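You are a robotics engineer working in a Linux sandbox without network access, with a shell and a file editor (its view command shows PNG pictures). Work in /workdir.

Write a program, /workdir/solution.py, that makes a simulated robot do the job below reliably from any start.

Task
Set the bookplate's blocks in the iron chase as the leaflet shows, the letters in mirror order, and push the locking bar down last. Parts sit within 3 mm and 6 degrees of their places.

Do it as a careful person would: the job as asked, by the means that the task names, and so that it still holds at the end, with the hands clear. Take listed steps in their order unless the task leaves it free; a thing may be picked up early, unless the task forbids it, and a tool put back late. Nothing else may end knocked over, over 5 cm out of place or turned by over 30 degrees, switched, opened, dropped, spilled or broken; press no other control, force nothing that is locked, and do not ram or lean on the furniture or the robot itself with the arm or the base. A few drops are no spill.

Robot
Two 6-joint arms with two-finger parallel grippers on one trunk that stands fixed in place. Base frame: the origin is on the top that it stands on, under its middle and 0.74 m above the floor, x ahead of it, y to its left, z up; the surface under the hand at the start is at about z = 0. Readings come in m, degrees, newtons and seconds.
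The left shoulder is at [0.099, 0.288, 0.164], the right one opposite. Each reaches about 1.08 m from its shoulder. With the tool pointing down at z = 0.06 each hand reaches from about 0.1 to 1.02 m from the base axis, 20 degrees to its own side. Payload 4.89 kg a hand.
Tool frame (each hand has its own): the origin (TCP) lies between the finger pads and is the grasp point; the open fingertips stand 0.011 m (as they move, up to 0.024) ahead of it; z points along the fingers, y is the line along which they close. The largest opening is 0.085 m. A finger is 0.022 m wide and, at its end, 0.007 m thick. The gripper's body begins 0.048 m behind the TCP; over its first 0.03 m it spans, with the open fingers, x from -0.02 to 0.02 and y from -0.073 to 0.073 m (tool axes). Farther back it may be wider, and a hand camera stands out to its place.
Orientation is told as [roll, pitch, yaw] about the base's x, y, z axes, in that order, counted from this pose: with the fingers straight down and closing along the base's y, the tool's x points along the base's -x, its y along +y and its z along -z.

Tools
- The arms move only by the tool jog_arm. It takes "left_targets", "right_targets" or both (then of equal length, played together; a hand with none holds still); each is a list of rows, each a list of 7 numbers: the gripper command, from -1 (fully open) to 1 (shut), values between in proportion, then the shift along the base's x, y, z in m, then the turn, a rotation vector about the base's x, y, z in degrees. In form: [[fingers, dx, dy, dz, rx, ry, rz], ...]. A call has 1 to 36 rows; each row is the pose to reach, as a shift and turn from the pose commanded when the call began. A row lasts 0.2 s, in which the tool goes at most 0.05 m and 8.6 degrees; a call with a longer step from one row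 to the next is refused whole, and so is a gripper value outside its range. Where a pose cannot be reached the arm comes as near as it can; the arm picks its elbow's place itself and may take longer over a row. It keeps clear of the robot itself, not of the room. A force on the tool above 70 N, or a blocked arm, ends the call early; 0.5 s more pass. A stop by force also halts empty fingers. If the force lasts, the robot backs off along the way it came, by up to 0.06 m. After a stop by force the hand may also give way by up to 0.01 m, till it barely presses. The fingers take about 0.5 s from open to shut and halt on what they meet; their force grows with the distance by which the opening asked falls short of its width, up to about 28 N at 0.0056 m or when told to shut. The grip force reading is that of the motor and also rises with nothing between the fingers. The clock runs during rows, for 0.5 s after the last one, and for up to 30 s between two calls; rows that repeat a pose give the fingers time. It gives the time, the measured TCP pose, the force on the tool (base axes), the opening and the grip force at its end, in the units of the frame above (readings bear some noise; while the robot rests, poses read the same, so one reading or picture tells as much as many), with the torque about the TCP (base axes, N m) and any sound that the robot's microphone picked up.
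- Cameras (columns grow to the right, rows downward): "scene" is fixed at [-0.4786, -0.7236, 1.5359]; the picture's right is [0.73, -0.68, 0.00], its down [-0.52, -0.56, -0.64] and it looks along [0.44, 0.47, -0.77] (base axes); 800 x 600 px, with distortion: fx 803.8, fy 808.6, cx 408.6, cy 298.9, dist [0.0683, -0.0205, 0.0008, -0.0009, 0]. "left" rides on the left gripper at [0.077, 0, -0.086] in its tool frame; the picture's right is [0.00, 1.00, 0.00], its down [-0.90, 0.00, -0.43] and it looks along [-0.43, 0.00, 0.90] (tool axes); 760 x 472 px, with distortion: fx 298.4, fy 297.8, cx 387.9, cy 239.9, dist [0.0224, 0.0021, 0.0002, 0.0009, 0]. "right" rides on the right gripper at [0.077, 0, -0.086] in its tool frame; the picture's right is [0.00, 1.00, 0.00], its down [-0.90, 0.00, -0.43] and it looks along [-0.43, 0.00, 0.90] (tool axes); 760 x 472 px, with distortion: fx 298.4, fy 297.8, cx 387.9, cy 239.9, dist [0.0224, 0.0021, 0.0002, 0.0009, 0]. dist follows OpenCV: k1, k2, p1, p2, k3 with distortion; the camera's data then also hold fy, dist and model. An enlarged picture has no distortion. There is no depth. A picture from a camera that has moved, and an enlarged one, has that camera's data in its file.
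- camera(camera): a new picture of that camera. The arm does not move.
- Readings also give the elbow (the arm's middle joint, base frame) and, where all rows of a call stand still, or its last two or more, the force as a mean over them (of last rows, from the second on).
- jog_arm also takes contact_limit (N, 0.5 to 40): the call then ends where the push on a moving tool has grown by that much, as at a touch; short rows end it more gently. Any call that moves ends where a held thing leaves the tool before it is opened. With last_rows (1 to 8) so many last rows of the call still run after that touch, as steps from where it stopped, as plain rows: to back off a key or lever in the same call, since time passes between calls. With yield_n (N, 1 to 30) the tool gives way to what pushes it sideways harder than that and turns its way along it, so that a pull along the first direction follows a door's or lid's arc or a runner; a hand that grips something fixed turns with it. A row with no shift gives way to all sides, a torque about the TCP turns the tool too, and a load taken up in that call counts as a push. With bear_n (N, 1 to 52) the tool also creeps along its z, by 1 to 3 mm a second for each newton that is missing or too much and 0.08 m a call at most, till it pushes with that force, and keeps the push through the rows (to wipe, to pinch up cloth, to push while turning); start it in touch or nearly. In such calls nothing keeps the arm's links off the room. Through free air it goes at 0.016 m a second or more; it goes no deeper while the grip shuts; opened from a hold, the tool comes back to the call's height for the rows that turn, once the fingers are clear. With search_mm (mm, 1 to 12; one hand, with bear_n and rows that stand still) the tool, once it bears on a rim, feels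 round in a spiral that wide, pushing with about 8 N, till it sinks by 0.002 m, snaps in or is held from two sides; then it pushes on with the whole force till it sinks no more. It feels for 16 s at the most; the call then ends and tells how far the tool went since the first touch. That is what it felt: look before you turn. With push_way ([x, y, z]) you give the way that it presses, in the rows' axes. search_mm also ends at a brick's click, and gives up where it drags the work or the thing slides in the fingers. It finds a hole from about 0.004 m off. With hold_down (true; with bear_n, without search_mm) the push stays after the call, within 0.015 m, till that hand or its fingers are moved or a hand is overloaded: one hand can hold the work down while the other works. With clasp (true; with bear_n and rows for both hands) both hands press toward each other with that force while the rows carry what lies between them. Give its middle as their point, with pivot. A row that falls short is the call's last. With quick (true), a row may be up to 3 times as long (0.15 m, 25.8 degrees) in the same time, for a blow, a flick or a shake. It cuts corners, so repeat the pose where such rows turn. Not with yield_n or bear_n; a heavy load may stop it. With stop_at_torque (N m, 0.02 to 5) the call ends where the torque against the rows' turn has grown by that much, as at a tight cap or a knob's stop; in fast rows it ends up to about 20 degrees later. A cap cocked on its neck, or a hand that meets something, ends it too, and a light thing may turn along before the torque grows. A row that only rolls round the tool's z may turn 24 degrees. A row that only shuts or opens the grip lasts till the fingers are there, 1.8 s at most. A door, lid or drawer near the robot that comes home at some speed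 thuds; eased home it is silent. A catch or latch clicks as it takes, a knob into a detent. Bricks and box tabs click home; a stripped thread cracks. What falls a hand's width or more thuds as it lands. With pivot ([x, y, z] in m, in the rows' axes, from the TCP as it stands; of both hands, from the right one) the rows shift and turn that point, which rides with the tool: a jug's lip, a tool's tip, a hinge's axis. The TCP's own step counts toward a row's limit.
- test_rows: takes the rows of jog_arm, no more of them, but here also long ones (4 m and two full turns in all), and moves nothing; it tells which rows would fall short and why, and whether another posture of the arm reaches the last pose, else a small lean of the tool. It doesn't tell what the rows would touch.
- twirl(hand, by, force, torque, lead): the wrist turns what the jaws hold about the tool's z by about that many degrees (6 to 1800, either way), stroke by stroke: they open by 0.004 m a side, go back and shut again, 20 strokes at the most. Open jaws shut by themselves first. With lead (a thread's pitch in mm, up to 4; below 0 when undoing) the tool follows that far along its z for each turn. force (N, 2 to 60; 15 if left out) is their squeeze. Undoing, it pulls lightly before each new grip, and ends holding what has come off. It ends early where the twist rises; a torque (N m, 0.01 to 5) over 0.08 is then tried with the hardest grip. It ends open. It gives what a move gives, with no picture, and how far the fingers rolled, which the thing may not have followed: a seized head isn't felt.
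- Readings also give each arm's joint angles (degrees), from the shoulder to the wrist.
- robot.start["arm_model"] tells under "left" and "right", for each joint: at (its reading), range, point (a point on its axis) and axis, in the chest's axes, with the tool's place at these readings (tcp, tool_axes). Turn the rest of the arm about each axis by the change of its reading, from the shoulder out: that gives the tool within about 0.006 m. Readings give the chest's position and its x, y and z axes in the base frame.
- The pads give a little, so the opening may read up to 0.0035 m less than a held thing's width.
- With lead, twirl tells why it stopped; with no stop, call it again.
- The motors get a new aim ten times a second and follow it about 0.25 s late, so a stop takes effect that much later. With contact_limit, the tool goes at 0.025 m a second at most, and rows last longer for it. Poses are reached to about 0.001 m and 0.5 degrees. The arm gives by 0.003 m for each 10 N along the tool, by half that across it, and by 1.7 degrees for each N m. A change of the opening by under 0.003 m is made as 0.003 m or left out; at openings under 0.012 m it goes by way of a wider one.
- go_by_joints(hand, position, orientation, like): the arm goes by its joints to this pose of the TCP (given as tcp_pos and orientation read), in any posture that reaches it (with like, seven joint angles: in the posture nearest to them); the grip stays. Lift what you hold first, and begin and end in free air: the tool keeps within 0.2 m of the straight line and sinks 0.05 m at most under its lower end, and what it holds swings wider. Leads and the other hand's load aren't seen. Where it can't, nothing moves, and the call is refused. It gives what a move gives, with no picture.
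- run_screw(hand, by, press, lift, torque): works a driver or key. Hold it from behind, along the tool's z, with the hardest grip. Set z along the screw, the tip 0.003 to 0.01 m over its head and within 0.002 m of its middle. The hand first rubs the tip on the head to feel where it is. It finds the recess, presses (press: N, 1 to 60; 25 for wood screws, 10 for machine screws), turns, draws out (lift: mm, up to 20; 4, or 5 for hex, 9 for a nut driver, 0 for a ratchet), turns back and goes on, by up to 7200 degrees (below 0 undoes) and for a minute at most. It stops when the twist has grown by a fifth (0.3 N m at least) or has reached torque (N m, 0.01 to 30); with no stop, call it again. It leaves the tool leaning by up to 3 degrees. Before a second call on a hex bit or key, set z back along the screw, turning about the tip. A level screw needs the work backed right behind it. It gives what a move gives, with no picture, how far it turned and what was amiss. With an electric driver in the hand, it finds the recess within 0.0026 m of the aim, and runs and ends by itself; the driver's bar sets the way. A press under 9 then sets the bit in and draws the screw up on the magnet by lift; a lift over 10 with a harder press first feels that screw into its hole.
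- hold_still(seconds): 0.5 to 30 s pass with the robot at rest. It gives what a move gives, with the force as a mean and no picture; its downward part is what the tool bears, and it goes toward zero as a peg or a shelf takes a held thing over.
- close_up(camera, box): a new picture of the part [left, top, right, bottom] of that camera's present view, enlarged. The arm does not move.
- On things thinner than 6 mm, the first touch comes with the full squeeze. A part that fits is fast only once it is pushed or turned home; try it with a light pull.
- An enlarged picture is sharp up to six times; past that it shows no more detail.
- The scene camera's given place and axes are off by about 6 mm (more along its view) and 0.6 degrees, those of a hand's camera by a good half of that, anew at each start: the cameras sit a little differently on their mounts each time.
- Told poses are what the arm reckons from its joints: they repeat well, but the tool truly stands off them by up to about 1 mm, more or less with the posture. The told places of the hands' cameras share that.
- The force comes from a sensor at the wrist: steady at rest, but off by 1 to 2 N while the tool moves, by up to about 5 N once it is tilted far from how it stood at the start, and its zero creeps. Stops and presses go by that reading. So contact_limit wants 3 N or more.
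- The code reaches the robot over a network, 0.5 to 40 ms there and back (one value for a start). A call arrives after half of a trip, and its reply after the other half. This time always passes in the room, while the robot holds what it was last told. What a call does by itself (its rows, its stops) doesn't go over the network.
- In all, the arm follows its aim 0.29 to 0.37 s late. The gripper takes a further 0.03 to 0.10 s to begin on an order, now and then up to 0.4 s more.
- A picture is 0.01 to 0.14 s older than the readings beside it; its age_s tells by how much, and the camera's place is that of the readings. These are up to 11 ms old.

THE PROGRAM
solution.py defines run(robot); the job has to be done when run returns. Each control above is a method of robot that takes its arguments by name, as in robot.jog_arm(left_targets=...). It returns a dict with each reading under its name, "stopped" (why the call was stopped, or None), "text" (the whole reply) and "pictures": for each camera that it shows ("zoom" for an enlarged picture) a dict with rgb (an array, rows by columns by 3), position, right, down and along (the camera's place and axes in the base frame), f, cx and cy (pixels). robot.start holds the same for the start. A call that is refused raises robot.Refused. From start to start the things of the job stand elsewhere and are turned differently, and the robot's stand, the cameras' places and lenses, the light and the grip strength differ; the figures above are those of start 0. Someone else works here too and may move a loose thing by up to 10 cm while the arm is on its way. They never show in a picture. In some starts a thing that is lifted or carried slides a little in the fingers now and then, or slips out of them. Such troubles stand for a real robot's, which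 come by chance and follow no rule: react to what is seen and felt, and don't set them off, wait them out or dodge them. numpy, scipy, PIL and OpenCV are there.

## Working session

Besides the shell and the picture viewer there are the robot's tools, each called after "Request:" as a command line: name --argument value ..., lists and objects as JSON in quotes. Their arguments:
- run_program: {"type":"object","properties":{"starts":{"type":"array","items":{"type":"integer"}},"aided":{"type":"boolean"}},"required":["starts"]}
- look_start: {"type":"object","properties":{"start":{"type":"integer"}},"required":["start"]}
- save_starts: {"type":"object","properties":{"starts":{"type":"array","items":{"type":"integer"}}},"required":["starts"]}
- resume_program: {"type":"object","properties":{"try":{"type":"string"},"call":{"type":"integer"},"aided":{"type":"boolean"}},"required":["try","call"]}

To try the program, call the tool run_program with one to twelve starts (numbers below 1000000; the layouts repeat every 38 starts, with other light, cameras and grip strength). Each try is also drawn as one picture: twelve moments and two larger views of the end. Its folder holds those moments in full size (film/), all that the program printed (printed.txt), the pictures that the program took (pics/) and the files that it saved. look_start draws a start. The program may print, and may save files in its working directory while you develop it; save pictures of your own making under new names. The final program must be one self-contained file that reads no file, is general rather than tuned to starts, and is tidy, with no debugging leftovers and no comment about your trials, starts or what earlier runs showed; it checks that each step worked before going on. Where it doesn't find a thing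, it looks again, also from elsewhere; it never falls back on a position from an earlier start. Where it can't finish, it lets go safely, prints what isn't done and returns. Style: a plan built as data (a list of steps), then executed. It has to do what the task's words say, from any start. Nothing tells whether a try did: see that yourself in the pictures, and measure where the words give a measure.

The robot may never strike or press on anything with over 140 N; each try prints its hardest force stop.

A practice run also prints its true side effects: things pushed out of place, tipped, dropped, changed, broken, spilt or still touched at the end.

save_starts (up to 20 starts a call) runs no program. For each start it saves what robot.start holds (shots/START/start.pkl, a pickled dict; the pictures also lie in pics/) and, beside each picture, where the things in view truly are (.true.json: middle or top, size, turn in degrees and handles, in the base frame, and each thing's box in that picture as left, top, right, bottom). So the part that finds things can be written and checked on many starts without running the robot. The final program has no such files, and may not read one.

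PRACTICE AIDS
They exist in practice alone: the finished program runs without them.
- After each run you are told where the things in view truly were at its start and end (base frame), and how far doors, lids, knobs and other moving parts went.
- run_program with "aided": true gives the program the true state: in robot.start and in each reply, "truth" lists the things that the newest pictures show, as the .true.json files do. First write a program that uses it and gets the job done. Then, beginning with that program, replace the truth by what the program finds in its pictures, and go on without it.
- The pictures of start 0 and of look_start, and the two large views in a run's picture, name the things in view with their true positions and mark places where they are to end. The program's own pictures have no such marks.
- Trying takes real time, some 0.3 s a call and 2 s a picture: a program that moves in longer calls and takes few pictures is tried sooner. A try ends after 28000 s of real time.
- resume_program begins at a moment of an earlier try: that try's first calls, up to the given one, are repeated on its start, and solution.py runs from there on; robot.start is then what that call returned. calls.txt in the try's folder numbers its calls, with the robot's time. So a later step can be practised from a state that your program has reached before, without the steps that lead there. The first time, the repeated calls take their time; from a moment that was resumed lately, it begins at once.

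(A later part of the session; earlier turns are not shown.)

```bash
cd /workdir && cat src/h_bench.py src/i_plan.py src/j_grips.py src/x_debug.py
```

```text
# ----------------------------------------------------------------------------------------------
# The bench: what is known about it, moving over it, and looking at it
# ----------------------------------------------------------------------------------------------

NO_BALLS = np.zeros((0, 4))
MAST = np.array([[0, 0, z, 0.05] for z in np.arange(0.03, 0.9, 0.06)])
FAMILIES = [["strip", "bar"], ["fern", "flower"], ["E", "X", "space", "L", "I", "B", "R", "S"]]
FAMILY_COUNTS = [2, 3, 9]
# Wide views as (target, eye), told for the left arm; the later ones are for looking again.
SURVEYS = [[((0.39, 0.25, 0), (0.33, 0.25, 0.42)), ((0.22, 0.22, 0), (0.30, 0.20, 0.40))],
           [((0.36, 0.14, 0), (0.28, 0.08, 0.40)), ((0.18, 0.32, 0), (0.38, 0.40, 0.40))],
           [((0.34, 0.36, 0), (0.38, 0.44, 0.44)), ((0.16, 0.16, 0), (0.26, 0.04, 0.42))]]


def family_of(block):
    return next(k for k, names in enumerate(FAMILIES) if block.name in names)


def block_balls(block, pose):
    """Points all over a block, as balls."""
    axes = [np.linspace(-half, half, 2 + int(half / (8 * MM))) for half in block.half]
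    points = pose(np.stack(np.meshgrid(*axes), -1).reshape(-1, 3))
    return np.c_[points, np.zeros(len(points))]


class Bench:
    """The two arms and the things round them."""

    def __init__(self, robot):
        self.arms = [Arm(robot, "left"), Arm(robot, "right")]
        self.parked = set()
        self.chase = None
        self.boards, self.cloths = [], []
        self.leaflet = Solid.spanning(Pose(), (0.44, 0.8), (-0.36, 0.36), (0, 0.28))  # until it is seen
        self.loose = []   # parts that lie about
        self.placed = {}  # parts that are set, by their steps
        self.surveys = 0

    @property
    def parts(self):
        return self.loose + list(self.placed.values())

    def other(self, arm):
        return self.arms[arm is self.arms[0]]

    def arms_for(self, point):
        """Both arms, the nearer one first."""
        return sorted(self.arms, key=lambda arm: np.linalg.norm(arm.chain.base - point))

    # -- room to move ---------------------------------------------------------------------------

    def solids(self, but=None):
        parts = [solid for part in self.parts if part is not but for solid in solids_of(part)]
        chase = Chase.solids(self.chase) if self.chase else []
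        return [WINDOW, self.leaflet] + self.cloths + self.boards + chase + parts

    @staticmethod
    def room(balls, solids):
        """The least distance of the balls from the table and from the solids."""
        return min([np.min(balls[:, 2] - balls[:, 3])]
                   + [np.min(solid.distance(balls[:, :3]) - balls[:, 3]) for solid in solids])

    def robot_balls(self, arm, q):
        """What stands near the table of the robot itself, with one arm at q and the other parked."""
        other = self.other(arm)
        return np.r_[MAST, arm.chain.balls(q)[0], other.chain.balls(self.parking(other))[0]]

    def elbow_room(self, arm, balls, q):
        """The least distance of the balls from the robot itself."""
        robot = self.robot_balls(arm, q)
        return np.min(cdist(balls[:, :3], robot[:, :3]) - balls[:, 3:] - robot[:, 3])

    def free(self, arm, poses, angles, gap, solids, margin, load=NO_BALLS):
        """Whether the hand, its load and the arm are clear of everything at all the poses."""
        hand = np.r_[gripper_balls(gap), CAMERA_BALLS, load]
        balls = [carried(pose, hand) for pose in poses]
        if self.room(np.concatenate(balls), solids) < margin:
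            return False
        if self.room(np.concatenate([arm.chain.balls(q)[1] for q in angles]), solids) < 5 * MM:
            return False
        return all(self.elbow_room(arm, hand, q) > 3 * MM for hand, q in zip(balls, angles))

    def route(self, arm, goal, load):
        """The lowest clear way, in three legs: up, across and down. None if there is none."""
        start, q_goal, solids = arm.pose, arm.chain.solve(goal), self.solids() + [WORK_AREA]
        if q_goal is None:
            return None
        gap = FULL_OPENING * (1 - arm.fingers) / 2 if not len(load) else arm.gap
        lowest = min(start.p[2], goal.p[2])
        for level in [lowest] + [z for z in (0.06, 0.075, 0.09, 0.11, 0.15, 0.2, 0.27, 0.35) if z > lowest]:
            up, down = (pose.shifted(Z * max(0, level - pose.p[2])) for pose in (start, goal))
            q_up, q_down = arm.chain.solve(up, arm.q), arm.chain.solve(down, q_goal)
            if q_up is None or q_down is None:
                continue
            poses, angles = arm.sweep(up, q_up, down, q_down)
            dense = [a.between(b, s) for a, b in zip([up] + poses, poses) for s in (0.33, 0.67, 1)]
            if (self.free(arm, poses, angles, gap, solids, 9 * MM, load) and self.room(np.concatenate(
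                    [carried(pose, np.r_[gripper_balls(gap), load]) for pose in dense]), solids) > 8 * MM):
                return [arm.line(start, up)[:None if up.p[2] > start.p[2] else 0], poses,
                        arm.line(down, goal)[:None if down.p[2] > goal.p[2] else 0]]
        return None

    def way_to(self, arm, goal, load=NO_BALLS, beyond=()):
        """A route from where the arm stands that the robot can follow, and on to further poses."""
        legs = self.route(arm, goal, load)
        return legs if legs and arm.can_follow(sum(legs, []) + list(beyond)) else None

    @staticmethod
    def follow(arm, legs):
        if not legs:
            raise Trouble("there is no clear way")
        for leg in legs:
            arm.play(leg)

    def go(self, arm, goal, load=NO_BALLS):
        self.follow(arm, self.way_to(arm, goal, load))

    @staticmethod
    def resting(arm):
        return Pose([0.42, arm.sign * 0.45, 0.34], TOOL_DOWN)

    @functools.lru_cache
    def parking(self, arm):
        """Joint angles with the arm swung round to the back of its base."""
        q = arm.chain.solve(Pose(arm.chain.base + [0.46, 0, 0.5], TOOL_DOWN))
        q[0] = math.radians(155) * arm.sign * arm.chain.axes[0][2]
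        return q

    def swing(self, arm, q):
        self.follow(arm, [arm.sweep(arm.pose, arm.q, arm.chain.forward(q)[0], q)[0]])

    def park(self, arm):
        if arm not in self.parked:
            self.go(arm, self.resting(arm))
            self.swing(arm, self.parking(arm))
            self.parked.add(arm)

    def use(self, arm):
        """Gives one arm the table to itself."""
        self.park(self.other(arm))
        if arm in self.parked:
            self.parked.remove(arm)
            self.swing(arm, arm.chain.solve(self.resting(arm)))
        return arm

    # -- taking pictures ------------------------------------------------------------------------

    def snap(self, arm, target, span, screens=NO_BALLS):
        return arm.picture(target, span, np.r_[self.robot_balls(arm, arm.q), screens])

    def view_from(self, arm, target, span, options):
        """A picture from the first (eye, yaw) that is in reach and has a clear sight, or None."""
        around = target + np.array([compass(a) for a in range(0, 360, 60)]) * span / 6
        solids, asked = self.solids(), 0
        for eye, yaw in options:
            pose = arm.looking(target, eye, yaw)
            wrist = pose([0, 0, -0.24]) - arm.chain.base
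            q = arm.chain.solve(pose) if np.linalg.norm(wrist[:2]) > 0.26 else None
            if (q is None or screened(eye, around, self.robot_balls(arm, q)).any()
                    or not self.free(arm, [pose], [q], FULL_OPENING, solids, 25 * MM)):
                continue
            legs = self.way_to(arm, pose)
            if legs:
                self.follow(arm, legs)
                return self.snap(arm, target, span)
            asked += 1
            if asked > 6:
                break
        return None

    def view_along(self, arm, target, span, azimuth, slant, views=()):
        """A picture from about one direction, and from a new one as against the views so far."""
        def direction(azimuth, slant):
            return compass(azimuth) * math.sin(math.radians(slant)) + Z * math.cos(math.radians(slant))

        distance = np.clip(1.2 * span + 0.1, 0.23, 0.33)
        now, options = heading(-arm.pose.R[:, 0]), []
        for a in range(0, 360, 20):
            for s in (slant, slant + 10, slant + 20, slant - 10):
                way = direction(azimuth + a, s)
                if all(angle_between(way, view.pose.p - target) > 22 for view in views):
                    options += [(angle_between(way, direction(azimuth, slant)) + abs(spin) / 30,
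                                 target + way * distance, now + spin) for spin in (0, 70, -70, 140, -140)]
        options.sort(key=lambda option: option[0])
        return self.view_from(arm, target, span, [option[1:] for option in options])

    def view_pair(self, arm, target, span, azimuth, slant, views=()):
        """The views so far, and two more from opposite sides."""
        views = list(views)
        near = abs(wrap(heading(arm.pose.p - target) - azimuth)) < 90
        for side in (0, 180) if near else (180, 0):
            views += filter(None, [self.view_along(arm, target, span, azimuth + side, slant, views)])
        return views

    def wide_views(self, arm):
        self.use(arm)
        arm.fingers, views, mirror = -1.0, [], np.array([1, arm.sign, 1])
        for target, eye in SURVEYS[self.surveys % len(SURVEYS)]:
            pose = arm.looking(target * mirror, eye * mirror, 0)
            legs = self.way_to(arm, pose)
            if legs:
                self.follow(arm, legs)
                views.append(self.snap(arm, target * mirror, 0.4))
        return views

    # -- finding things -------------------------------------------------------------------------

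    def survey(self):
        """Charts the table: the chase, the boards, the leaflet and the duster."""
        views = []
        for _ in SURVEYS:
            for arm in sorted(self.arms, key=lambda arm: arm in self.parked):
                views += self.wide_views(arm)
            self.surveys += 1
            chart = Chart(views)
            score, chase = chart.chase()
            if score > 0.45:
                break
        else:
            raise Trouble("the chase is not to be seen")
        score, leaflet = chart.leaflet()
        self.leaflet = leaflet if score > 0.5 else self.leaflet
        boards = [chart.board(half, (chart.CELLS[..., 1] * side > 0.08) & (chart.CELLS[..., 0] < 0.45))
                  for side, half in BOARDS.items()]
        self.boards = [board for score, board in boards if score > 0.4]
        self.cloths = chart.cloths()
        if not self.chase or np.linalg.norm(chase.p - self.chase.p) > 6 * MM or chase.degrees_to(self.chase) > 4:
            self.chase_at(chase)
        return views

    def chase_at(self, pose):
        """Notes a new pose of the chase; what is set in it goes along."""
        for part in self.placed.values():
            part.pose = pose @ self.chase.inv() @ part.pose
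        self.chase = pose

    def calibrate(self, arm):
        """Measures the camera's mount on the chase, seen with the wrist turned four ways."""
        self.use(arm)
        views, out = [], heading(self.chase.p - arm.chain.base)
        for spin, height, back in ((-135, 0.30, 0), (-45, 0.22, 0.08), (45, 0.30, 0.12), (135, 0.22, 0)):
            options = [(self.chase.p + Z * (height + up) - compass(out + spin + more) * back, out + spin + more)
                       for up in (0, 0.05) for more in (0, -20, 20)]
            views += filter(None, [self.view_from(arm, self.chase.p, 0.25, options)])
        if len(views) < 3:
            raise Trouble("the chase can't be seen from enough sides")
        self.chase_at(calibrate(arm, self.chase, views))

    def measure_chase(self, views):
        """Fits the chase to the views. Returns whether it was found near its last place."""
        pose, fit = fit_pose(Chase, self.chase, views, np.array([4, 2.5, 1.5, 1, 0.7]) * MM, FLAT)
        debug('chase', (self.chase.inv() @ pose).p / MM, round(wrap(pose.yaw - self.chase.yaw), 2), 'fit %.2f' % fit)
        if fit > 0.5:
            self.chase_at(Pose([*pose.p[:2], 0], turn(Z, pose.yaw)))
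        return fit > 0.5

    def grounds(self, point):
        """The heights at which a part can lie flat about a point."""
        if Chase.solids(self.chase)[0].covers(point):
            return [Chase.FLOOR]
        near = [board for board in self.boards if board.distance(point * [1, 1, 0]) < 25 * MM]
        return [BOARD_HEIGHT] * bool(near) + [0.0]

    def inspect(self, spot, radius, families):
        """Looks closely at a spot. Returns the part of one of the families there, or None."""
        arm = self.use(self.arms_for(spot)[0])
        arm.fingers = -1.0
        spot = np.array([*spot[:2], 0.016])
        span = max(0.1, 2 * radius + 0.04)
        views = self.view_pair(arm, spot, span, heading(spot - arm.chain.base) + 90, 17)
        known, grounds = self.parts, self.grounds(spot)
        for family in sorted(families) if views else ():
            blocks = [BLOCKS[name] for name in FAMILIES[family]]
            play = np.clip(abs(radius - blocks[0].radius) + 8 * MM, 12 * MM, 28 * MM)
            best, *others = recognise(views, spot, blocks, play, known, grounds)
            if best.likeness < 0.3:
                continue
            doubt = any(o.score > 0.97 * best.score and not o.same_reading(best) for o in others)
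            if doubt or not best.upright or np.linalg.norm(best.pose.p[:2] - spot[:2]) > 15 * MM:
                across = best.pose.R[:, 2] if 40 < best.pose.tilt < 140 else np.cross(Z, views[0].pose.p - spot)
                views = self.view_pair(arm, best.pose.p, span, heading(across), 18 if best.upright else 35, views)
                best, *others = recognise(views, best.pose.p, blocks, 8 * MM, known, grounds)
            debug('seen', best.block.name, best.pose.p / MM, 'yaw %.1f tilt %.1f flat %d like %.2f fit %.2f score %.0f' % (best.pose.yaw, best.pose.tilt, best.flat, best.likeness, best.fit, best.score), [(o.block.name, round(o.pose.tilt), round(o.score)) for o in others if not o.same_reading(best)][:1], len(views))
            if best.likeness > 0.3 and best.fit > 0.2:
                self.loose.append(best)
                return best
        debug('nothing at', spot / MM)
        return None

    def lacking(self):
        """The families of which not all parts are known."""
        counts = np.bincount([family_of(part.block) for part in self.parts], minlength=3)
        return [k for k in range(3) if counts[k] < FAMILY_COUNTS[k]]

    def take_stock(self, views):
        """Drops the parts that the wide views no longer show, and inspects all unexplained wood."""
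        def shown(part):
            patches = [Patch(view, part.pose.p, 1.1 * part.block.radius, 1 * MM) for view in views
                       if view.sees(part.corners).all()]
            return not patches or max(patch.likeness(part.block, part.pose) for patch in patches) > 0.2

        self.loose = [part for part in self.loose if shown(part)]
        chart, tried = Chart(views), []
        while self.lacking():
            explained = [self.leaflet, Chase.label(self.chase)] + self.cloths + [
                solid for part in self.parts for solid in solids_of(part)]
            blobs = [blob for blob in chart.blobs(explained, self.boards)
                     if all(np.linalg.norm(blob[0] - spot) > 8 * MM for spot in tried)]
            if not blobs:
                break
            at_hand = [blob for blob in blobs if self.arms_for(blob[0])[0] not in self.parked and blob[2] > 300 * MM ** 2]
            spot, radius, _ = (at_hand or blobs)[0]
            tried.append(spot)
            self.inspect(spot, radius, self.lacking())


# ----------------------------------------------------------------------------------------------
# The plan
# ----------------------------------------------------------------------------------------------

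@dataclass(eq=False)
class Step:
    """Set one block at (u, v) in the chase; u runs to the right and v to the head."""
    block: Block
    u: float
    v: float
    way: str  # "slide" up to its neighbour, "close" a row, lay the "strip", or "lock" with the bar

    @property
    def place(self):
        return Pose([self.u, self.v, Chase.FLOOR + self.block.half[2]])


def make_plan(rows):
    """The steps for rows of blocks, from the head to the foot and from right to left."""
    plan, head = [], Chase.INNER[1] - 0.1 * MM
    for names in rows:
        right = Chase.INNER[0] - 0.2 * MM
        for count, name in enumerate(names, 1):
            block = BLOCKS[name]
            way = {"strip": "strip", "bar": "lock"}.get(name, "close" if count == len(names) else "slide")
            plan.append(Step(block, right - block.half[0], head - block.half[1], way))
            right -= 2 * block.half[0] + 0.05 * MM
        head -= 2 * block.half[1] + 0.1 * MM
    return plan


PLAN = make_plan([["flower", "fern", "flower"],
                  ["strip"],
                  ["E", "X", "space", "L", "I", "B", "R", "I", "S"],
                  ["bar"]])


# ----------------------------------------------------------------------------------------------
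# Grips
# ----------------------------------------------------------------------------------------------

KNOB = np.array([0, 0, 27 * MM])  # the middle of the head of the bar's knob
KNOB_WIDTH = 16 * MM


@dataclass
class Grip:
    """Where the tool stands in a block's frame, and how wide the block is there."""
    tool: Pose
    width: float
    askew: bool = False  # across corners, so the block may turn as the fingers shut

    @staticmethod
    def at(tips, closing, pointing, width, askew=False):
        axes = np.array([np.cross(closing, pointing), closing, pointing]).T
        return Grip(Pose(tips - pointing * tip_lead(width), axes), width, askew)

    def holds_at(self, gap):
        return (8 * MM if self.askew else self.width - 4 * MM) < gap < self.width + 2 * MM


@dataclass
class Transfer:
    """A way to lift a part and lay it down with its direction `up` on top."""
    cost: float
    grip: Grip
    up: np.ndarray
    tilt: np.ndarray  # a rest of the turn, left for its weight to finish


def leaning(up, toward, degrees):
    """The direction in which the fingers point when the hand leans to one side."""
    return -up * math.cos(math.radians(degrees)) - toward * math.sin(math.radians(degrees))


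def pad_sink(degrees):
    """How far a corner of a leaning fingertip lies under its middle."""
    return PAD_HALF_WIDTH * math.sin(math.radians(abs(degrees)))


def setting_grips(block):
    """Grips with which the fingers stay clear of the walls and of what is set already."""
    x, y, z = block.half
    if block.name == "bar":
        return [Grip.at(KNOB - Z * 5 * MM, closing, -Z, KNOB_WIDTH) for closing in (X, -X)]
    depth = {0: 9 * MM, 1: 8 * MM, 2: 5.5 * MM}[family_of(block)]
    aside = min(0, x - 1.5 * MM - PAD_HALF_WIDTH)
    return [Grip.at(np.array([aside, 0, z - depth]), closing, -Z, 2 * y) for closing in (Y, -Y)]


def shifts(part):
    """Transfers that leave a part on the face that it lies on."""
    block, up = part.block, part.up
    relief = Z * (block.top - block.half[2]) / 2 * bool(block.rims)
    half = block.half + relief
    for axis, skew, lean, lift in itertools.product(
            [axis for axis in np.eye(3) if not axis @ up], (0, 17, -17, 34, -34),
            (0, 15, -15, 30, -30, 45, -45), (0, 5 * MM)):
        closing = turn(up, skew) @ axis
        side, width = np.cross(up, closing), 2 * np.abs(closing) @ half
        pointing = leaning(up, side, lean)
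        tips = relief * (1 - np.abs(up)) + up * (
            lift + max(-5 * MM, 3 * MM + pad_sink(lean) - np.abs(up) @ block.half))
        holds = []
        if width < 0.07 and not (skew and block.radius > 0.05):
            slides = {"strip": (0, 25, -25, 50, -50), "bar": (25, -25, 50, -50)}.get(block.name, (0,))
            holds += [(abs(slide) / 3 + abs(skew), tips + side * slide * MM, width, bool(skew))
                      for slide in slides]
        if block.name == "bar" and part.upright and not lift:
            holds.append((0, KNOB + pointing * 5 * MM, KNOB_WIDTH, False))
        for cost, tips, width, askew in holds:
            cost += abs(lean) / 2 + lift / MM + width / MM / 10 + 10 * (closing @ relief != 0)
            for sense in (1, -1):
                yield Transfer(cost, Grip.at(tips, closing * sense, pointing, width, askew), up, np.eye(3))


def rightings(part):
    """Transfers that give a fallen part a quarter turn toward standing upright."""
    block, up = part.block, part.up
    by_knob = block.name == "bar"
    for axis in (X, Y) if not part.upright else ():
        width = KNOB_WIDTH if by_knob else 2 * axis @ block.half
        if axis @ up or width > 0.07 or by_knob and (axis[1] or up[2]):
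            continue
        side = np.cross(up, axis)
        goals = [Z] if block.crests and not up[2] else [side, -side]
        for goal, lean, rest, lift, sense in itertools.product(
                goals, (0, 15, 30, 42, 57), (0, 9, 17), (0, 5 * MM), (1, -1)):
            tips = up * (lift + max(-5 * MM, 3 * MM + pad_sink(lean) - np.abs(up) @ block.half))
            tips += KNOB if by_knob else goal * max(
                0, 4 * MM + pad_sink(90 - lean - rest) - np.abs(goal) @ block.half)
            yield Transfer(abs(lean - 25) / 2 + rest + lift / MM,
                           Grip.at(tips, axis * sense, leaning(up, goal, lean), width), goal,
                           turn(np.cross(up, goal), rest))


import time as _time, re, sys as _sys, pickle as _pickle
np.set_printoptions(precision=1, suppress=True, linewidth=170)
_CLOCK = {"t": 0.0, "n": 0, "k": 0}
_REC = []
def debug(*a):
    print('%4d %4.0f' % (_CLOCK["n"], _CLOCK["t"]), *a)
def keep(tag, view, shape=None, pose=None):
    im = view.rgb.astype('uint8').copy()
    m = shape and match_edges(view, shape, pose, 0.0005)
    if m:
        for p, w in zip(view.project(pose(m.points)), m.weights):
            cv2.circle(im, tuple(np.int32(p * 16)), 24, (0, 255, 255) if w > .2 else (255, 0, 0), -1, cv2.LINE_AA, 4)
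    cv2.imwrite('k%04d_%s.jpg' % (_CLOCK["n"], tag), im[:, :, ::-1])
_pr = lambda p: p and (p.p.copy(), p.R.copy())
_snap = Bench.snap
def _rec_snap(self, arm, target, span, *more):
    raw = {}
    pic = arm.picture
    view = _snap(self, arm, target, span, *more)
    stack, f = [], _sys._getframe(1)
    while f: stack.append(f.f_code.co_name); f = f.f_back
    hold = getattr(self, 'hold', None)
    _REC.append(dict(n=_CLOCK['n'], stack=stack, side=arm.side, told=_pr(view.told), f=view.f, centre=view.centre, screens=np.float32(view.screens),
        jpg=cv2.imencode('.jpg', _CLOCK['raw'][:, :, ::-1], [cv2.IMWRITE_JPEG_QUALITY, 96, cv2.IMWRITE_JPEG_SAMPLING_FACTOR, cv2.IMWRITE_JPEG_SAMPLING_FACTOR_444])[1],
        target=np.array(target), span=span, chase=_pr(self.chase), mount=_pr(arm.mount_error), tool=_pr(arm.pose), gap=arm.gap,
        loose=[(p.block.name, _pr(p.pose)) for p in self.loose], placed=[PLAN.index(s) for s in self.placed],
        boards=[(_pr(b.pose), b.half) for b in self.boards], leaflet=(_pr(self.leaflet.pose), self.leaflet.half),
        hold=hold and (hold.block.name, _pr(hold.seat))))
    return view
Bench.snap = _rec_snap
class _Spy:
    def __init__(s, r): s.r = r; s.start = r.start; s.Refused = r.Refused
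    def __getattr__(s, n):
        def call(**k):
            rep = getattr(s.r, n)(**k); _CLOCK["n"] += 1; _CLOCK["t"] = rep.get("time", _CLOCK["t"])
            if n == 'close_up': _CLOCK['raw'] = np.uint8(rep['pictures']['zoom']['rgb'])
            if n == 'jog_arm':
                odd = [l for l in rep['text'].split('\n') if not re.match(r'(time|left_|right_|chest|stopped)', l) and 'joints allow' not in l and l.strip()]
                if odd or rep['stopped'] and 'force on the tool changed' not in rep['stopped']:
                    debug('   reply:', rep['stopped'], '|', ' '.join(odd)[:300], '|', {k: v for k, v in rep.items() if k.endswith(('tcp_pos', 'gap'))})
            return rep
        return call
_run = run
def run(robot):
    import traceback
    t0 = _time.time()
    try: _run(_Spy(robot))
    except Exception: traceback.print_exc(file=_sys.stdout)
    _pickle.dump(_REC, open('rec.pkl', 'wb'))
    debug('END cpu %.0f wall %.0f' % (_time.process_time(), _time.time() - t0))
    print('.' * 900)
```

```bash
cd /workdir && cat lg && ls runs | tr '\n' ' ' && ./lg runs/016_start5 | cut -c1-190 | head -230 | tail -190
```

```text
#!/bin/bash
# lg RUN [from_call] [to_call]
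awk -v a=${2:-0} -v b=${3:-99999} '{ if ($1 ~ /^[0-9]+$/) n=$1; if (n>=a && n<=b) print }' runs/$1/printed.txt | grep -v "reply: None | the\|reply: None | \(left\|right\)\|joints allow.*None\|test:\|force on the tool changed\|reply: None" | cut -c1-${W:-150} | grep -v '^ *$'
002_start1 004_start1 005_start1 007_start17 008_start17 009_start20 010_start10 010_start14 010_start23 010_start3 010_start33 010_start34 010_start37 010_start6 011_start1 012_start10 013_start10 014_start0 014_start1 014_start10 015_start10 016_start0 016_start1 016_start10 016_start20 016_start3 016_start5 017_start20 017_start21 017_start22 017_start24 017_start25 017_start26 017_start27 017_start28 017_start29 017_start30 017_start31 017_start32 awk: fatal: cannot open file `runs/runs/016_start5/printed.txt' for reading: No such file or directory
```

```bash
cd /workdir && ./lg 016_start5 150 | head -210
```

```text
 152  232 chase [0.4 0.2 0.4] -0.14 fit 0.80
 153  232 in hand slid * flower [ 1.3  0.8 -2.1] [-0.  -0.1 -0.2] fit 0.67 like 0.89
 156  240   bump [1. 0. 0.] True [ 1.3 -4.   2.9] [-2.   0.5  0.5]
 158  245   bump [0. 1. 0.] True [1.  0.4 3.2] [-0.7 -1.1 -0.3]
 160  249   bump [-0. -0. -1.] True [ 1.1  0.2 -0.9] [-1.5 -0.3  0.9]
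 168  256 chase [-0.9 -0.5  0.4] -0.01 fit 0.97
 168  256   proof True flower [ 0.4  0.1 -0.3] [-0.3  0.  -0.1] fit 0.74 like 0.88
 171  259 hover fern [ 1.   0.4 -0.3] [ 0.6 -0.   0.2] fit 0.68 like 0.53/0.62
 173  264 gripped fern gap 52.0 of 52.0 [-0.8  0.6  0.6]
 179  271 chase [ 1.6  0.4 -0.3] 0.02 fit 0.79
 180  271 in hand slid * fern [ 1.2  0.3 -1. ] [-0.  -0.4  0.1] fit 0.57 like 0.69
 183  279   bump [1. 0. 0.] True [-0.2 -4.2  2.8] [-2.2  0.1  0.3]
 185  283   bump [0. 1. 0.] True [-0.2 -0.   2.7] [-0.7 -0.7 -0.5]
 187  287   bump [-0. -0. -1.] True [ 0.  -0.1 -0.1] [-1.   0.2  0.4]
 195  293 chase [-1.3 -0.5  0.3] -0.02 fit 0.97
 195  293   proof True fern [0.1 0.1 0.2] [0.3 0.6 0.4] fit 0.81 like 0.66
 198  297 hover flower [ 0.9 -0.1 -0.7] [-0.4  0.7 -0.2] fit 0.64 like 0.75/0.90
 200  302 gripped flower gap 52.0 of 52.0 [-1.1 -0.3  1.2]
 206  309 chase [-1.3  0.6 -0.4] -0.15 fit 0.84
 207  309 in hand slid * flower [ 1.6  0.5 -2.7] [ 0.   0.1 -0. ] fit 0.61 like 0.91
 210  317   bump [1. 0. 0.] True [ 3.3 -4.1 15.1] [-2.1  0.1 -0.7]
 213  325   bump [0. 1. 0.] True [2.9 0.3 2.9] [-0.4 -0.7 -0.3]
 215  329   bump [-0. -0. -1.] True [ 2.8  0.2 -1.1] [-1.   0.   0.5]
 223  336 chase [ 1.  -0.6  0.5] 0.15 fit 0.97
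 223  336   proof True flower [ 0.4 -0.1  1.4] [-0.3  0.8  0. ] fit 0.71 like 0.90
 226  339 hover strip [-1.1  0.3 -0.5] [-0.  -0.2 -0. ] fit 0.96 like 0.60/0.61
 228  344 gripped strip gap 14.0 of 14.0 [-1.   0.1  0.1]
 234  351 chase [ 1.6 -0.  -0.4] -0.01 fit 0.90
 235  351 in hand firm * strip [-0.1  0.5 -0. ] [-0.  -0.   0.2] fit 0.59 like 0.71
 235  351 in hand slid  strip [ 0.1  0.1 -5.8] [-0.   2.9  0.1] fit 0.80 like 0.78
 239  360   bump [1. 0. 0.] True [ -0.7 -14.6  13.3] [-2.   0.9  0.2]
 241  364   levelled False [ -1.5 -14.6   5.3] [-1.7 -0.2 -0.4]
 243  368   bump [-0. -0. -1.] True [ -1.4 -14.4  -0.1] [-1.2 -0.8  0.8]
 250  385   pushed True [-0.1  0.6 -0.1] [-1.  -1.3 -0.2]
 258  391 chase [-1.3  0.5  0.4] 0.0 fit 0.94
 258  391   proof True strip [0. 1. 0.] [0. 0. 0.] fit 1.00 like 0.80
 265  412 hover E [ 0.6 -0.5 -0.6] [-0.4  0.5  0.3] fit 0.56 like 0.63/0.79
 267  416 gripped E gap 34.0 of 34.0 [-0.5  0.2  0.5]
 273  424 chase [ 3.5 -1.3 -0. ] 0.09 fit 0.59
 274  424 in hand slid * E [-0.4 -0.9 -3.4] [ 0.  -1.   0.2] fit 0.70 like 0.83
 277  430   bump [1. 0. 0.] True [-3.  -4.1  2.8] [-0.9 -0.3  0.8]
 278  432   bump [1. 0. 0.] True [-3.  -4.   2.7] [-1.   0.1  1.3]
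 280  436   bump [0. 1. 0.] True [-3.4  1.3  3.5] [-0.2 -1.1  0.2]
 282  441   bump [-0. -0. -1.] True [-3.3  1.3 -2. ] [0.  0.5 0.8]
 290  448 chase [-3.   1.3 -0.2] 0.07 fit 0.88
 290  448   proof True E [-0.6  0.5  0.6] [-0.6 -1.3 -0.5] fit 0.69 like 0.69
 293  452 hover X [ 0.6 -0.5 -0.3] [-0.3 -0.  -0.4] fit 0.51 like 0.67/0.81
 295  456 gripped X gap 34.0 of 34.0 [-0.1 -0.2  1.2]
 301  464 chase [ 2.6 -1.  -0. ] -0.09 fit 0.54
 302  464 in hand slid * X [-0.3 -0.5 -2.2] [-0.  -0.7 -0. ] fit 0.58 like 0.86
 305  471   bump [1. 0. 0.] True [-2.4 -3.6  2.7] [-1.6  0.5  0.2]
 307  475   bump [0. 1. 0.] True [-2.3  1.6  2.4] [-0.1 -1.3  0.3]
 309  480   bump [-0. -0. -1.] True [-2.7  1.5 -1.7] [-0.5  0.   1. ]
 317  486 chase [-2.5  1.  -0.1] 0.08 fit 0.93
 317  486   proof True X [-0.1  0.7  1.1] [ 0.  -4.4  0.1] fit 0.60 like 0.73
 325  513 hover space [ 1.1  0.7 -0.6] [-0.2 -2.1  0.7] fit 0.79 like 0.51/0.54
 327  518 gripped space gap 34.0 of 34.0 [-0.6  0.   0.2]
 333  524 chase [-0.5 -0.5 -0.7] -0.41 fit 0.95
 334  524 in hand firm  space [ 0.5  0.8 -0. ] [-0.  -0.   0.7] fit 0.48 like 0.41
 334  524 in hand slid * space [ 3.   0.6 -4. ] [-0.   0.2  0.9] fit 0.93 like 0.46
 337  534   bump [1. 0. 0.] True [ 4.  -4.   3.1] [-3.2 -0.8 -0.5]
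 339  539   bump [0. 1. 0.] True [3.8 1.6 2.5] [-1.2 -1.4 -0.3]
 341  544   bump [-0. -0. -1.] True [ 3.6  1.5 -3.5] [-0.8 -0.7 -0.3]
 349  551 chase [-0.2  0.2  0.5] 0.29 fit 0.97
 349  551   proof False space [1. 3. 0.] [0. 0. 0.] fit 1.00 like 0.92
 355  555 chase [ 0.1 -0.   0.5] 0.04 fit 0.91
 355  555   proof True space [1. 3. 0.] [0. 0. 0.] fit 1.00 like 0.92
 361  577 restage shifts L left lean 29 [0. 0. 1.] left 0 askew False
 364  583 hover L [-2.6 -0.2 -0.1] [ 0.  -0.1 -3.7] fit 0.10 like 0.49/0.87
Trying again: the L block no longer lies where it did
 391  636 seen L [220.6 400.2  10.5] yaw 161.9 tilt 0.0 flat 1 like 0.86 fit 0.50 score 729 [('I', 4, 521)] 2
 400  664 hover L [-0.7  0.2 -0.7] [0.9 0.5 0.6] fit 0.69 like 0.90/0.86
 402  669 gripped L gap 34.0 of 34.0 [-1.3  0.2  1. ]
 408  678 chase [ 1.2  0.1 -0.5] -0.08 fit 0.83
 409  678 in hand slid * L [ 0.7  0.8 -3.5] [0.  1.4 0.3] fit 0.78 like 0.81
 412  686   bump [1. 0. 0.] True [ 1.9 -4.   3.6] [-3.2  0.2 -0.3]
 414  691   bump [0. 1. 0.] True [1.8 1.3 3. ] [-2.1 -1.2 -0.2]
 416  695   bump [-0. -0. -1.] True [ 1.3  1.1 -1.7] [-1.4  0.   0.8]
 424  702 chase [-1.2 -0.1  0.5] 0.04 fit 0.97
 424  702   proof False space [1. 3. 0.] [0. 0. 0.] fit 1.00 like 0.87
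 424  702   proof True L [1.1 0.3 0.3] [-0.6 -0.4 -0. ] fit 0.70 like 0.76
 430  706 chase [ 0.2 -0.   0.4] 0.0 fit 0.96
 433  709 hover I [ 0.7 -0.4 -0.5] [0.2 0.7 0.1] fit 0.85 like 0.81/0.80
 435  714 gripped I gap 34.0 of 34.0 [-0.2 -0.2  0.3]
 441  720 chase [ 1.1 -0.1 -0.5] -0.07 fit 0.80
 442  720 in hand slid * I [ 0.3  0.6 -1.3] [-0.   0.7 -0. ] fit 0.75 like 0.85
 445  729   bump [1. 0. 0.] True [ 1.5 -4.   2.9] [-2.7  0.3 -0.3]
 447  733   bump [0. 1. 0.] True [1.5 1.3 2.9] [-2.  -0.7 -0.2]
 449  737   bump [-0. -0. -1.] True [ 1.4  1.1 -0.5] [-0.9  0.   0.1]
 457  744 chase [-1.2  0.1  0.5] 0.06 fit 0.97
 457  744   proof False space [1. 3. 0.] [0. 0. 0.] fit 1.00 like 0.85
 457  744   proof True I [1.5 0.7 0.7] [-1.1 -0.6  0.4] fit 0.60 like 0.78
 463  748 chase [0.1 0.  0.5] 0.04 fit 0.95
 470  768 hover B [ 0.7 -0.3 -0.5] [ 0.3 -0.1 -0.2] fit 0.47 like 0.53/0.59
 472  773 gripped B gap 34.0 of 34.0 [-0.1  0.2  0.7]
 478  780 chase [ 1.2  0.3 -1. ] 0.07 fit 0.91
 479  780 in hand slid * B [ 0.5 -0.5 -1. ] [-0.  -0.8  0.5] fit 0.75 like 0.86
 482  788   bump [1. 0. 0.] True [ 1.5 -3.7  2.5] [-1.6 -0.1 -0.6]
 484  792   bump [0. 1. 0.] True [1.6 0.1 2.7] [-0.4 -1.1 -0.7]
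 486  796   bump [-0. -0. -1.] True [0.9 0.1 0. ] [-0.4  0.1 -0.3]
 494  802 chase [-0.7  0.2 -0.1] 0.03 fit 0.96
 494  802   proof False space [1. 3. 0.] [0. 0. 0.] fit 1.00 like 0.84
 494  802   proof True B [1.1 0.1 0.6] [-0.7  0.7  0. ] fit 0.70 like 0.59
 500  807 chase [-0. -0.  0.] 0.02 fit 0.90
 503  811 hover R [-0.5  0.4 -0.7] [0.4 0.2 0.2] fit 0.54 like 0.79/0.82
 505  816 gripped R gap 34.0 of 34.0 [-0.1 -0.4 -0.1]
 511  824 chase [-3.4 -0.9  0. ] -0.04 fit 0.51
 512  824 in hand slid * R [ 0.6 -0.3 -3.7] [ 0.   1.5 -0.2] fit 0.53 like 0.75
 515  834   bump [1. 0. 0.] False [ 5.6 -4.   2.6] [-0.3  0.3 -0.7]
Trying again: the R block met nothing at its place
 521  843 put down R [160. -40.  10.] True [ 0.3 -0.7 -2.5]
 545  882 seen R [159.4 -40.7  10.8] yaw 6.2 tilt 0.0 flat 1 like 0.77 fit 0.74 score 919 [('B', 0, 670)] 2
 548  884 hover R [-0.   0.1 -0.1] [-0.5  0.6 -0.1] fit 0.59 like 0.69/0.77
 550  890 gripped R gap 34.0 of 34.0 [-1.8 -0.1  0.8]
 556  895 chase [ 1.9  0.4 -0.4] -0.37 fit 0.78
 557  895 in hand slid * R [ 0.6  0.3 -2.9] [0.  1.7 0.2] fit 0.57 like 0.79
 560  906   bump [1. 0. 0.] True [ 5.  -4.4  2.6] [-2.8 -0.3 -0.7]
 562  910   bump [0. 1. 0.] True [5.2 0.8 2.5] [-1.7 -1.  -0.6]
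 564  914   bump [-0. -0. -1.] True [ 4.7  0.8 -0.6] [-1.7 -0.2  0.2]
 572  920 chase [1.1 0.2 0.7] 0.24 fit 0.97
 572  920   proof False space [1. 3. 0.] [0. 0. 0.] fit 1.00 like 0.84
 572  920   proof True R [ 0.1  0.1 -2.1] [-0.4  1.1  0.2] fit 0.48 like 0.59
 578  925 chase [ 0.1 -0.1  0.6] 0.03 fit 0.95
 585  946 hover I [ 0.4 -0.5 -0.3] [-0.6  0.1 -1.2] fit 0.76 like 0.63/0.77
 587  951 gripped I gap 34.0 of 34.0 [0.4 0.7 0. ]
 593  959 chase [ 0.7  0.3 -0.8] 0.24 fit 0.72
 594  959 in hand slid * I [-0.2 -0.7 -1.2] [-0.  -1.  -0.7] fit 0.81 like 0.87
 597  968   bump [1. 0. 0.] True [ 2.5 -4.6  3.2] [-1.6 -0.2  0.5]
 599  972   bump [0. 1. 0.] True [2.1 0.7 2.8] [-0.6 -0.8 -0.4]
 601  976   bump [-0. -0. -1.] True [ 1.9  0.5 -1. ] [-0.2 -0.6  0.6]
 609  983 chase [-0.4  0.   0.1] -0.11 fit 0.91
 609  983   proof False space [1. 3. 0.] [0. 0. 0.] fit 1.00 like 0.83
 609  983   proof True I [1.3 0.7 1.1] [ 0.1  2.  -0.1] fit 0.61 like 0.69
 615  988 chase [ 0.1 -0.1  0.1] 0.01 fit 0.88
 618  991 hover S [-0.4  0.6 -0.5] [ 1.  -0.1  0.5] fit 0.59 like 0.74/0.78
 620  996 gripped S gap 34.0 of 34.0 [-0.9  1.5  3.6]
 626 1003 chase [-2.6 -0.9 -0. ] -0.14 fit 0.34
Trying again: the chase is no longer where it was
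 632 1011 put down S [160. -20.  10.] True [ 0.4 -0.1  1.2]
 656 1045 seen S [159.9 -20.5  10.4] yaw 6.4 tilt 0.0 flat 1 like 0.77 fit 0.65 score 704 [('S', 0, 591)] 2
 660 1053 hover S [-1.1 -0.6 -0.4] [ 0.4 -0.5 -0.2] fit 0.56 like 0.86/0.77
 662 1057 gripped S gap 34.0 of 34.0 [-0.9  0.3  1.1]
 668 1063 chase [-0.6 -0.2 -0.2] -0.13 fit 0.84
 669 1063 in hand slid * S [-1.6 -0.3 -1.5] [ 0.  -1.1 -0.3] fit 0.78 like 0.86
 672 1071   bump [1. 0. 0.] True [ 2.6 -3.9 15.1] [-3.5  0.2  0.2]
 675 1078   bump [0. 1. 0.] True [1.7 0.3 3.2] [-0.9 -0.4  0. ]
 677 1082   bump [-0. -0. -1.] True [ 1.9  0.4 -0.6] [-1.8  0.5  1.1]
 685 1088 chase [0.6 0.3 0.3] -0.03 fit 0.97
 685 1088   proof False space [1. 3. 0.] [0. 0. 0.] fit 1.00 like 0.86
 685 1088   proof True S [1.4 0.4 0.3] [-0.1  3.   0.6] fit 0.64 like 0.73
 691 1093 chase [ 0.1 -0.   0.3] 0.01 fit 0.96
 699 1120 hover bar [-0.5  1.3 -0.3] [-0.4  0.3  0.3] fit 0.85 like 0.87/0.93
 701 1125 gripped bar gap 15.6 of 16.0 [ 0.3  0.1 -0.1]
 707 1132 chase [ 0.3 -3.1 -0.8] 0.51 fit 0.38
Trying again: the chase is no longer where it was
 713 1140 put down bar [ 340. -140.   15.] True [ 0.2 -0.3  0.8]
 737 1177 seen bar [ 339.4 -139.7   15.4] yaw 7.2 tilt 0.0 flat 1 like 0.84 fit 0.93 score 4199 [('bar', 98, 3020)] 2
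 740 1181 hover bar [ 0.4  0.  -0.4] [ 0.8  0.  -0. ] fit 0.91 like 0.88/0.84
 742 1186 gripped bar gap 15.6 of 16.0 [-0.9 -0.6  0.3]
 748 1191 chase [ 0.3  0.4 -0.4] -0.28 fit 0.63
 749 1191 in hand firm * bar [ 0.  -0.4 -0. ] [ 0. -0.  0.] fit 0.79 like 0.88
 749 1191 in hand slid  bar [ 0.1  0.8 -2.1] [-0.9  0.   0. ] fit 0.98 like 0.95
 752 1200   bump [0. 1. 0.] True [-0.2  5.  13.6] [-1.4 -0.8 -0.3]
 755 1205   blocked [-3.8  3.8 10.8] [-0.6  0.   0.4]
Trying again: something is in the way of the bar block
 761 1214 put down bar [ 340. -140.   15.] True [0.3 0.  2.1]
 789 1268 seen bar [ 340.6 -147.    15.1] yaw 6.5 tilt 0.0 flat 1 like 0.85 fit 0.94 score 4228 [('bar', 80, 3028)] 2
 792 1272 hover bar [-0.5  0.2 -0.4] [0.7 0.1 0. ] fit 0.91 like 0.85/0.85
 794 1278 gripped bar gap 15.6 of 16.0 [-1.   0.1  1.2]
 800 1283 chase [ 0.  -0.3 -0.4] 0.01 fit 0.59
 801 1283 in hand firm * bar [ 0.4 -0.1 -0. ] [ 0.  -0.   0.2] fit 0.87 like 0.91
 801 1283 in hand slid  bar [-0.5  0.7 -1.6] [-0.8  0.   0.2] fit 0.98 like 0.95
 804 1292   bump [0. 1. 0.] False [-0.3  5.  14.5] [ 0.  -2.2  0.3]
Trying again: the bar block met nothing at its place
 810 1301 put down bar [ 320. -140.   15.] True [-0.1 -0.3  1.4]
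 838 1351 seen bar [ 319.5 -145.6   15.1] yaw 6.4 tilt 0.0 flat 1 like 0.87 fit 0.93 score 4250 [('bar', 95, 2924)] 2
 841 1355 hover bar [-0.2  0.2 -0.4] [0.7 0.1 0. ] fit 0.91 like 0.86/0.87
 843 1360 gripped bar gap 15.6 of 16.0 [-0.3 -0.2  0.9]
 849 1365 chase [-0.2  0.3 -0.4] 0.05 fit 0.60
 850 1365 in hand firm * bar [ 0.2 -0.4 -0. ] [-0. -0. -0.] fit 0.88 like 0.91
 850 1365 in hand slid  bar [-0.4  0.2 -1. ] [-1. -0. -0.] fit 0.98 like 0.94
 853 1373   bump [0. 1. 0.] True [ 0.1  2.3 14. ] [-0.6 -1.   0.1]
 857 1382   bump [1. 0. 0.] True [0.8 1.8 9.1] [-0.8 -0.1  0.2]
 859 1386   levelled True [-0.1  1.9  7. ] [-0.7  0.7  0.1]
 860 1388   bump [-0. -0. -1.] True [0.  1.9 7. ] [-0.8  0.8 -0.1]
 861 1389   bump [-0. -0. -1.] True [0.  1.9 7. ] [-0.6  0.8  0. ]
 865 1401   press 4 True tip z 53.6 [-0.9  0.   0.9]
 866 1402   press 10 True tip z 53.2 [-1.1  0.4  0.3]
 867 1406   press 20 True tip z 52.3 [-0.1  0.4  0.3]
 868 1410   press 40 False tip z 47.8 [-5.7 -4.1 24.8]
Trying again: the arm fell short
 896 1463 seen bar [323.6  -1.4  15.2] yaw 6.5 tilt 4.4 flat 0 like 0.79 fit 0.37 score 3322 [('bar', 90, 2885)] 2
 899 1468 hover bar [-0.3  1.3  0. ] [-0.1 -0.  -0.3] fit 0.53 like 0.93/0.79
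 901 1473 gripped bar gap 15.6 of 16.0 [ 1.6 -1.3  1.2]
 902 1474    reply: stopped in row 3 (right hand): the held thing left the tool; the commanded pose is now the measured one | right joints allow a tur
Trying again: stopped in row 3 (right hand): the held thing left the tool; the commanded pose is now the measured one
 929 1528 seen bar [323.1  -1.8  13.2] yaw 5.7 tilt 0.0 flat 1 like 0.81 fit 0.29 score 3371 [('bar', 90, 2866)] 2
 932 1532 hover bar [-0.4  1.2  0.1] [-0.   0.1 -0.8] fit 0.33 like 0.90/0.81
 934 1537 gripped bar gap 15.6 of 16.0 [0.5 0.6 1.9]
 935 1538    reply: stopped in row 3 (right hand): the held thing left the tool; the commanded pose is now the measured one | right joints allow a tur
Trying again: stopped in row 3 (right hand): the held thing left the tool; the commanded pose is now the measured one
 962 1588 seen bar [321.6  -2.1  13.3] yaw 5.9 tilt 0.0 flat 1 like 0.80 fit 0.34 score 3404 [('bar', 90, 2861)] 2
 965 1592 hover bar [ 1.5 -1.1  0.3] [-0.1 -0.   0.2] fit 0.49 like 0.58/0.80
 967 1597 gripped bar gap 16.0 of 16.0 [0.9 0.4 1.5]
 968 1598    reply: stopped in row 4 (right hand): the held thing left the tool; the commanded pose is now the measured one | right joints allow a tur
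Trying again: stopped in row 4 (right hand): the held thing left the tool; the commanded pose is now the measured one
 995 1650 seen bar [322.5  -4.2  13.1] yaw 4.2 tilt 0.0 flat 1 like 0.79 fit 0.10 score 3143 [('bar', 90, 2858)] 2
 995 1650 nothing at [318.7  -2.5  16. ]
1021 1704 seen bar [322.3  -2.4  13.2] yaw 5.5 tilt 0.0 flat 1 like 0.84 fit 0.37 score 3489 [('bar', 95, 2977)] 2
1024 1708 hover bar [-0.4  0.5  0.2] [-0.1  0.2 -0. ] fit 0.26 like 0.84/0.84
```

```bash
cd /workdir && ./lg 016_start1 | grep -n "proof False\|Trying\|nothing" | grep -v "False space\|False strip" | head -20; echo; ./lg 016_start1 | grep -B12 -A16 "proof False I" | head -80
```

```text
43:Trying again: the strip block no longer lies where it did
133: 586  909   proof False I [-0.  -0.2 -4.7] [ 0.5 -2.8  0.1] fit 0.39 like 0.44
134: 586  909   proof False B [-0.1 -0.2 -4.1] [0.1 2.4 0.1] fit 0.47 like 0.51
178: 729 1108   proof False I [ 1.   0.4 -0.1] [-3.7  5.5  0.8] fit 0.36 like 0.76
179: 729 1108   proof False S [-0.7 -0.1 -4.1] [-3.2  3.2  1.6] fit 0.40 like 0.42
181: 735 1113   proof False I [0.5 0.6 1.8] [1.9 7.1 1. ] fit 0.27 like 0.69
183:Trying again: the I block is not in its place
185: 804 1243 nothing at [245. -65.  16.]
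186: 842 1304 nothing at [255. -10.  16.]
187:Trying again: the I block is not to be found
188: 869 1354 nothing at [245. -65.  16.]
189: 907 1415 nothing at [256.2  -7.5  16. ]
190: 933 1465 nothing at [246.2 -63.7  16. ]
191:Trying again: the I block is not to be found
192: 972 1528 nothing at [255.  -11.2  16. ]
193:1042 1647 nothing at [251.2 -33.7  16. ]
194:Trying again: the I block is not to be found
195:Trying again: the I block is not to be found
196:1146 1822 nothing at [247.5 -56.3  16. ]
197:Trying again: the I block is not to be found

 553  869   proof False space [1. 3. 0.] [0. 0. 0.] fit 1.00 like 0.84
 553  869   proof True I [1.4 0.6 1.3] [ 0.7 -1.4 -0.1] fit 0.65 like 0.80
 559  873 chase [0.1 0.  0.5] 0.02 fit 0.82
 562  876 hover B [-0.6 -0.  -0.6] [1.1 0.2 0.9] fit 0.57 like 0.83/0.86
 564  881 gripped B gap 34.0 of 34.0 [ 0.5  0.  -0.7]
 570  886 chase [-1.1 -1.  -0.3] 0.06 fit 0.71
 571  886 in hand slid * B [ 0.6  0.3 -2. ] [-0.   0.5 -0.6] fit 0.53 like 0.83
 574  895   bump [1. 0. 0.] True [ 3.6 -4.   3. ] [ 1.3  1.8 -0.9]
 576  900   bump [0. 1. 0.] True [3.2 1.2 2.7] [ 0.5  0.6 -1.3]
 578  903   bump [-0. -0. -1.] True [ 3.2  1.2 -0.1] [0.8 0.4 0. ]
 586  909 chase [0.7 0.9 0.3] -0.04 fit 0.78
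 586  909   proof False space [2. 3. 0.] [0. 0. 0.] fit 1.00 like 0.82
 586  909   proof False I [-0.  -0.2 -4.7] [ 0.5 -2.8  0.1] fit 0.39 like 0.44
 586  909   proof False B [-0.1 -0.2 -4.1] [0.1 2.4 0.1] fit 0.47 like 0.51
 592  914 chase [0.4 0.  0.8] -0.02 fit 0.79
 592  914   proof True B [1.5 0.5 1.3] [0.4 1.9 0. ] fit 0.64 like 0.73
 595  917 hover R [-0.4  0.2 -0.5] [0.8 0.4 0.3] fit 0.58 like 0.84/0.85
 597  921 gripped R gap 34.0 of 34.0 [ 1.1 -0.1 -0.5]
 603  927 chase [-1.7 -1.7 -0.2] -0.08 fit 0.68
 604  927 in hand slid * R [-0.7 -0.3 -2.2] [-0.   0.8 -0.3] fit 0.55 like 0.83
 607  937   bump [1. 0. 0.] True [ 4.1 -4.2  2.8] [1.9 2.3 0. ]
 609  941   bump [0. 1. 0.] True [4.  1.  3.2] [ 0.3  1.  -0.5]
 611  945   bump [-0. -0. -1.] True [ 3.8  1.1 -0.8] [ 1.3  0.6 -0.1]
 619  951 chase [1.4 1.7 0.3] 0.11 fit 0.85
 619  951   proof False space [2. 3. 0.] [0. 0. 0.] fit 1.00 like 0.82
 619  951   proof True R [ 0.7  0.3 -1.6] [ 0.3  0.8 -0.2] fit 0.50 like 0.64
 625  956 chase [0.3 0.  0.6] 0.03 fit 0.87
 626  956 restage rightings I left lean 30 [0. 0. 1.] left 0 askew False
 629  965 hover I [-1.   0.2 -0.9] [ 1.3 -0.3 -0.7] fit 0.80 like 0.81/0.91
--
 685 1043 gripped S gap 34.0 of 34.0 [ 3.7 -1.2 -3.7]
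 692 1057 put down S [440. 320.  10.] True [0.6 0.5 2.2]
 700 1063 seen S [440.6 320.3  11. ] yaw -112.5 tilt 0.0 flat 1 like 0.85 fit 0.72 score 796 [('S', 0, 668)] 2
 704 1071 hover S [-0.4 -0.4 -0.2] [-0.2  0.1  0.1] fit 0.53 like 0.82/0.85
 706 1075 gripped S gap 34.0 of 34.0 [ 1.3 -0.5 -0.1]
 712 1082 chase [-2.8 -1.2 -0. ] 0.44 fit 0.57
 713 1082 in hand slid * S [ 0.2  0.3 -1.7] [-0.   1.6 -0. ] fit 0.61 like 0.85
 716 1091   bump [1. 0. 0.] True [ 5.5 -4.1 14.4] [ 1.9  2.1 -0.5]
 719 1099   bump [0. 1. 0.] True [4.8 1.5 3.1] [ 0.4  0.4 -0.6]
 721 1102   bump [-0. -0. -1.] True [ 5.1  1.7 -0.2] [0.8 1.  0.2]
 729 1108 chase [2.7 1.4 0.4] -0.46 fit 0.78
 729 1108   proof False space [1. 3. 0.] [0. 0. 0.] fit 1.00 like 0.82
 729 1108   proof False I [ 1.   0.4 -0.1] [-3.7  5.5  0.8] fit 0.36 like 0.76
 729 1108   proof False S [-0.7 -0.1 -4.1] [-3.2  3.2  1.6] fit 0.40 like 0.42
 735 1113 chase [-0.   0.   0.6] 0.03 fit 0.78
 735 1113   proof False I [0.5 0.6 1.8] [1.9 7.1 1. ] fit 0.27 like 0.69
 735 1113   proof True S [1.9 0.4 1.6] [-0.4  2.4  0.3] fit 0.68 like 0.79
Trying again: the I block is not in its place
 762 1168 seen S [284.5  16.   17.9] yaw -99.9 tilt 1.7 flat 0 like 0.78 fit 0.45 score 671 [('S', 3, 556)] 2
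 804 1243 nothing at [245. -65.  16.]
 842 1304 nothing at [255. -10.  16.]
Trying again: the I block is not to be found
 869 1354 nothing at [245. -65.  16.]
 907 1415 nothing at [256.2  -7.5  16. ]
 933 1465 nothing at [246.2 -63.7  16. ]
Trying again: the I block is not to be found
 972 1528 nothing at [255.  -11.2  16. ]
1042 1647 nothing at [251.2 -33.7  16. ]
Trying again: the I block is not to be found
Trying again: the I block is not to be found
1146 1822 nothing at [247.5 -56.3  16. ]
Trying again: the I block is not to be found
```

```bash
cd /workdir && ls runs/016_start1 | tr '\n' ' ' | cut -c1-2500; grep -h "proof \(True\|False\)" runs/016_*/printed.txt | grep -v "space\|strip" | awk '{print $(NF-2), $NF, $4, $5}' | sort -n | head -30
```

```text
calls.txt film film.png k175_hand_flower.jpg k190_proof.jpg k202_hand_fern.jpg k217_proof.jpg k229_hand_flower.jpg k245_proof.jpg k253_hover_strip.jpg k302_hand_strip.jpg k326_proof.jpg k343_hand_E.jpg k358_proof.jpg k370_hand_X.jpg k385_proof.jpg k397_hand_space.jpg k412_proof.jpg k418_proof.jpg k460_hand_L.jpg k475_proof.jpg k481_proof.jpg k538_hand_I.jpg k553_proof.jpg k559_proof.jpg k571_hand_B.jpg k586_proof.jpg k592_proof.jpg k604_hand_R.jpg k619_proof.jpg k625_proof.jpg k658_hand_I.jpg k673_proof.jpg k679_proof.jpg k713_hand_S.jpg k729_proof.jpg k735_proof.jpg pics printed.txt solution.py 
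0.27 0.69 False I
0.36 0.76 False I
0.39 0.44 False I
0.40 0.42 False S
0.47 0.51 False B
0.48 0.59 True R
0.50 0.64 True R
0.60 0.66 True B
0.60 0.68 True I
0.60 0.73 True X
0.60 0.78 True I
0.60 0.78 True L
0.61 0.69 True I
0.61 0.83 True X
0.63 0.73 True E
0.64 0.69 True L
0.64 0.73 True B
0.64 0.73 True S
0.64 0.85 True X
0.65 0.70 True L
0.65 0.72 True I
0.65 0.76 True X
0.65 0.79 True S
0.65 0.80 True I
0.66 0.59 True E
0.66 0.79 True L
0.66 0.82 True I
0.67 0.79 True I
0.67 0.89 True flower
0.68 0.50 True fern
```

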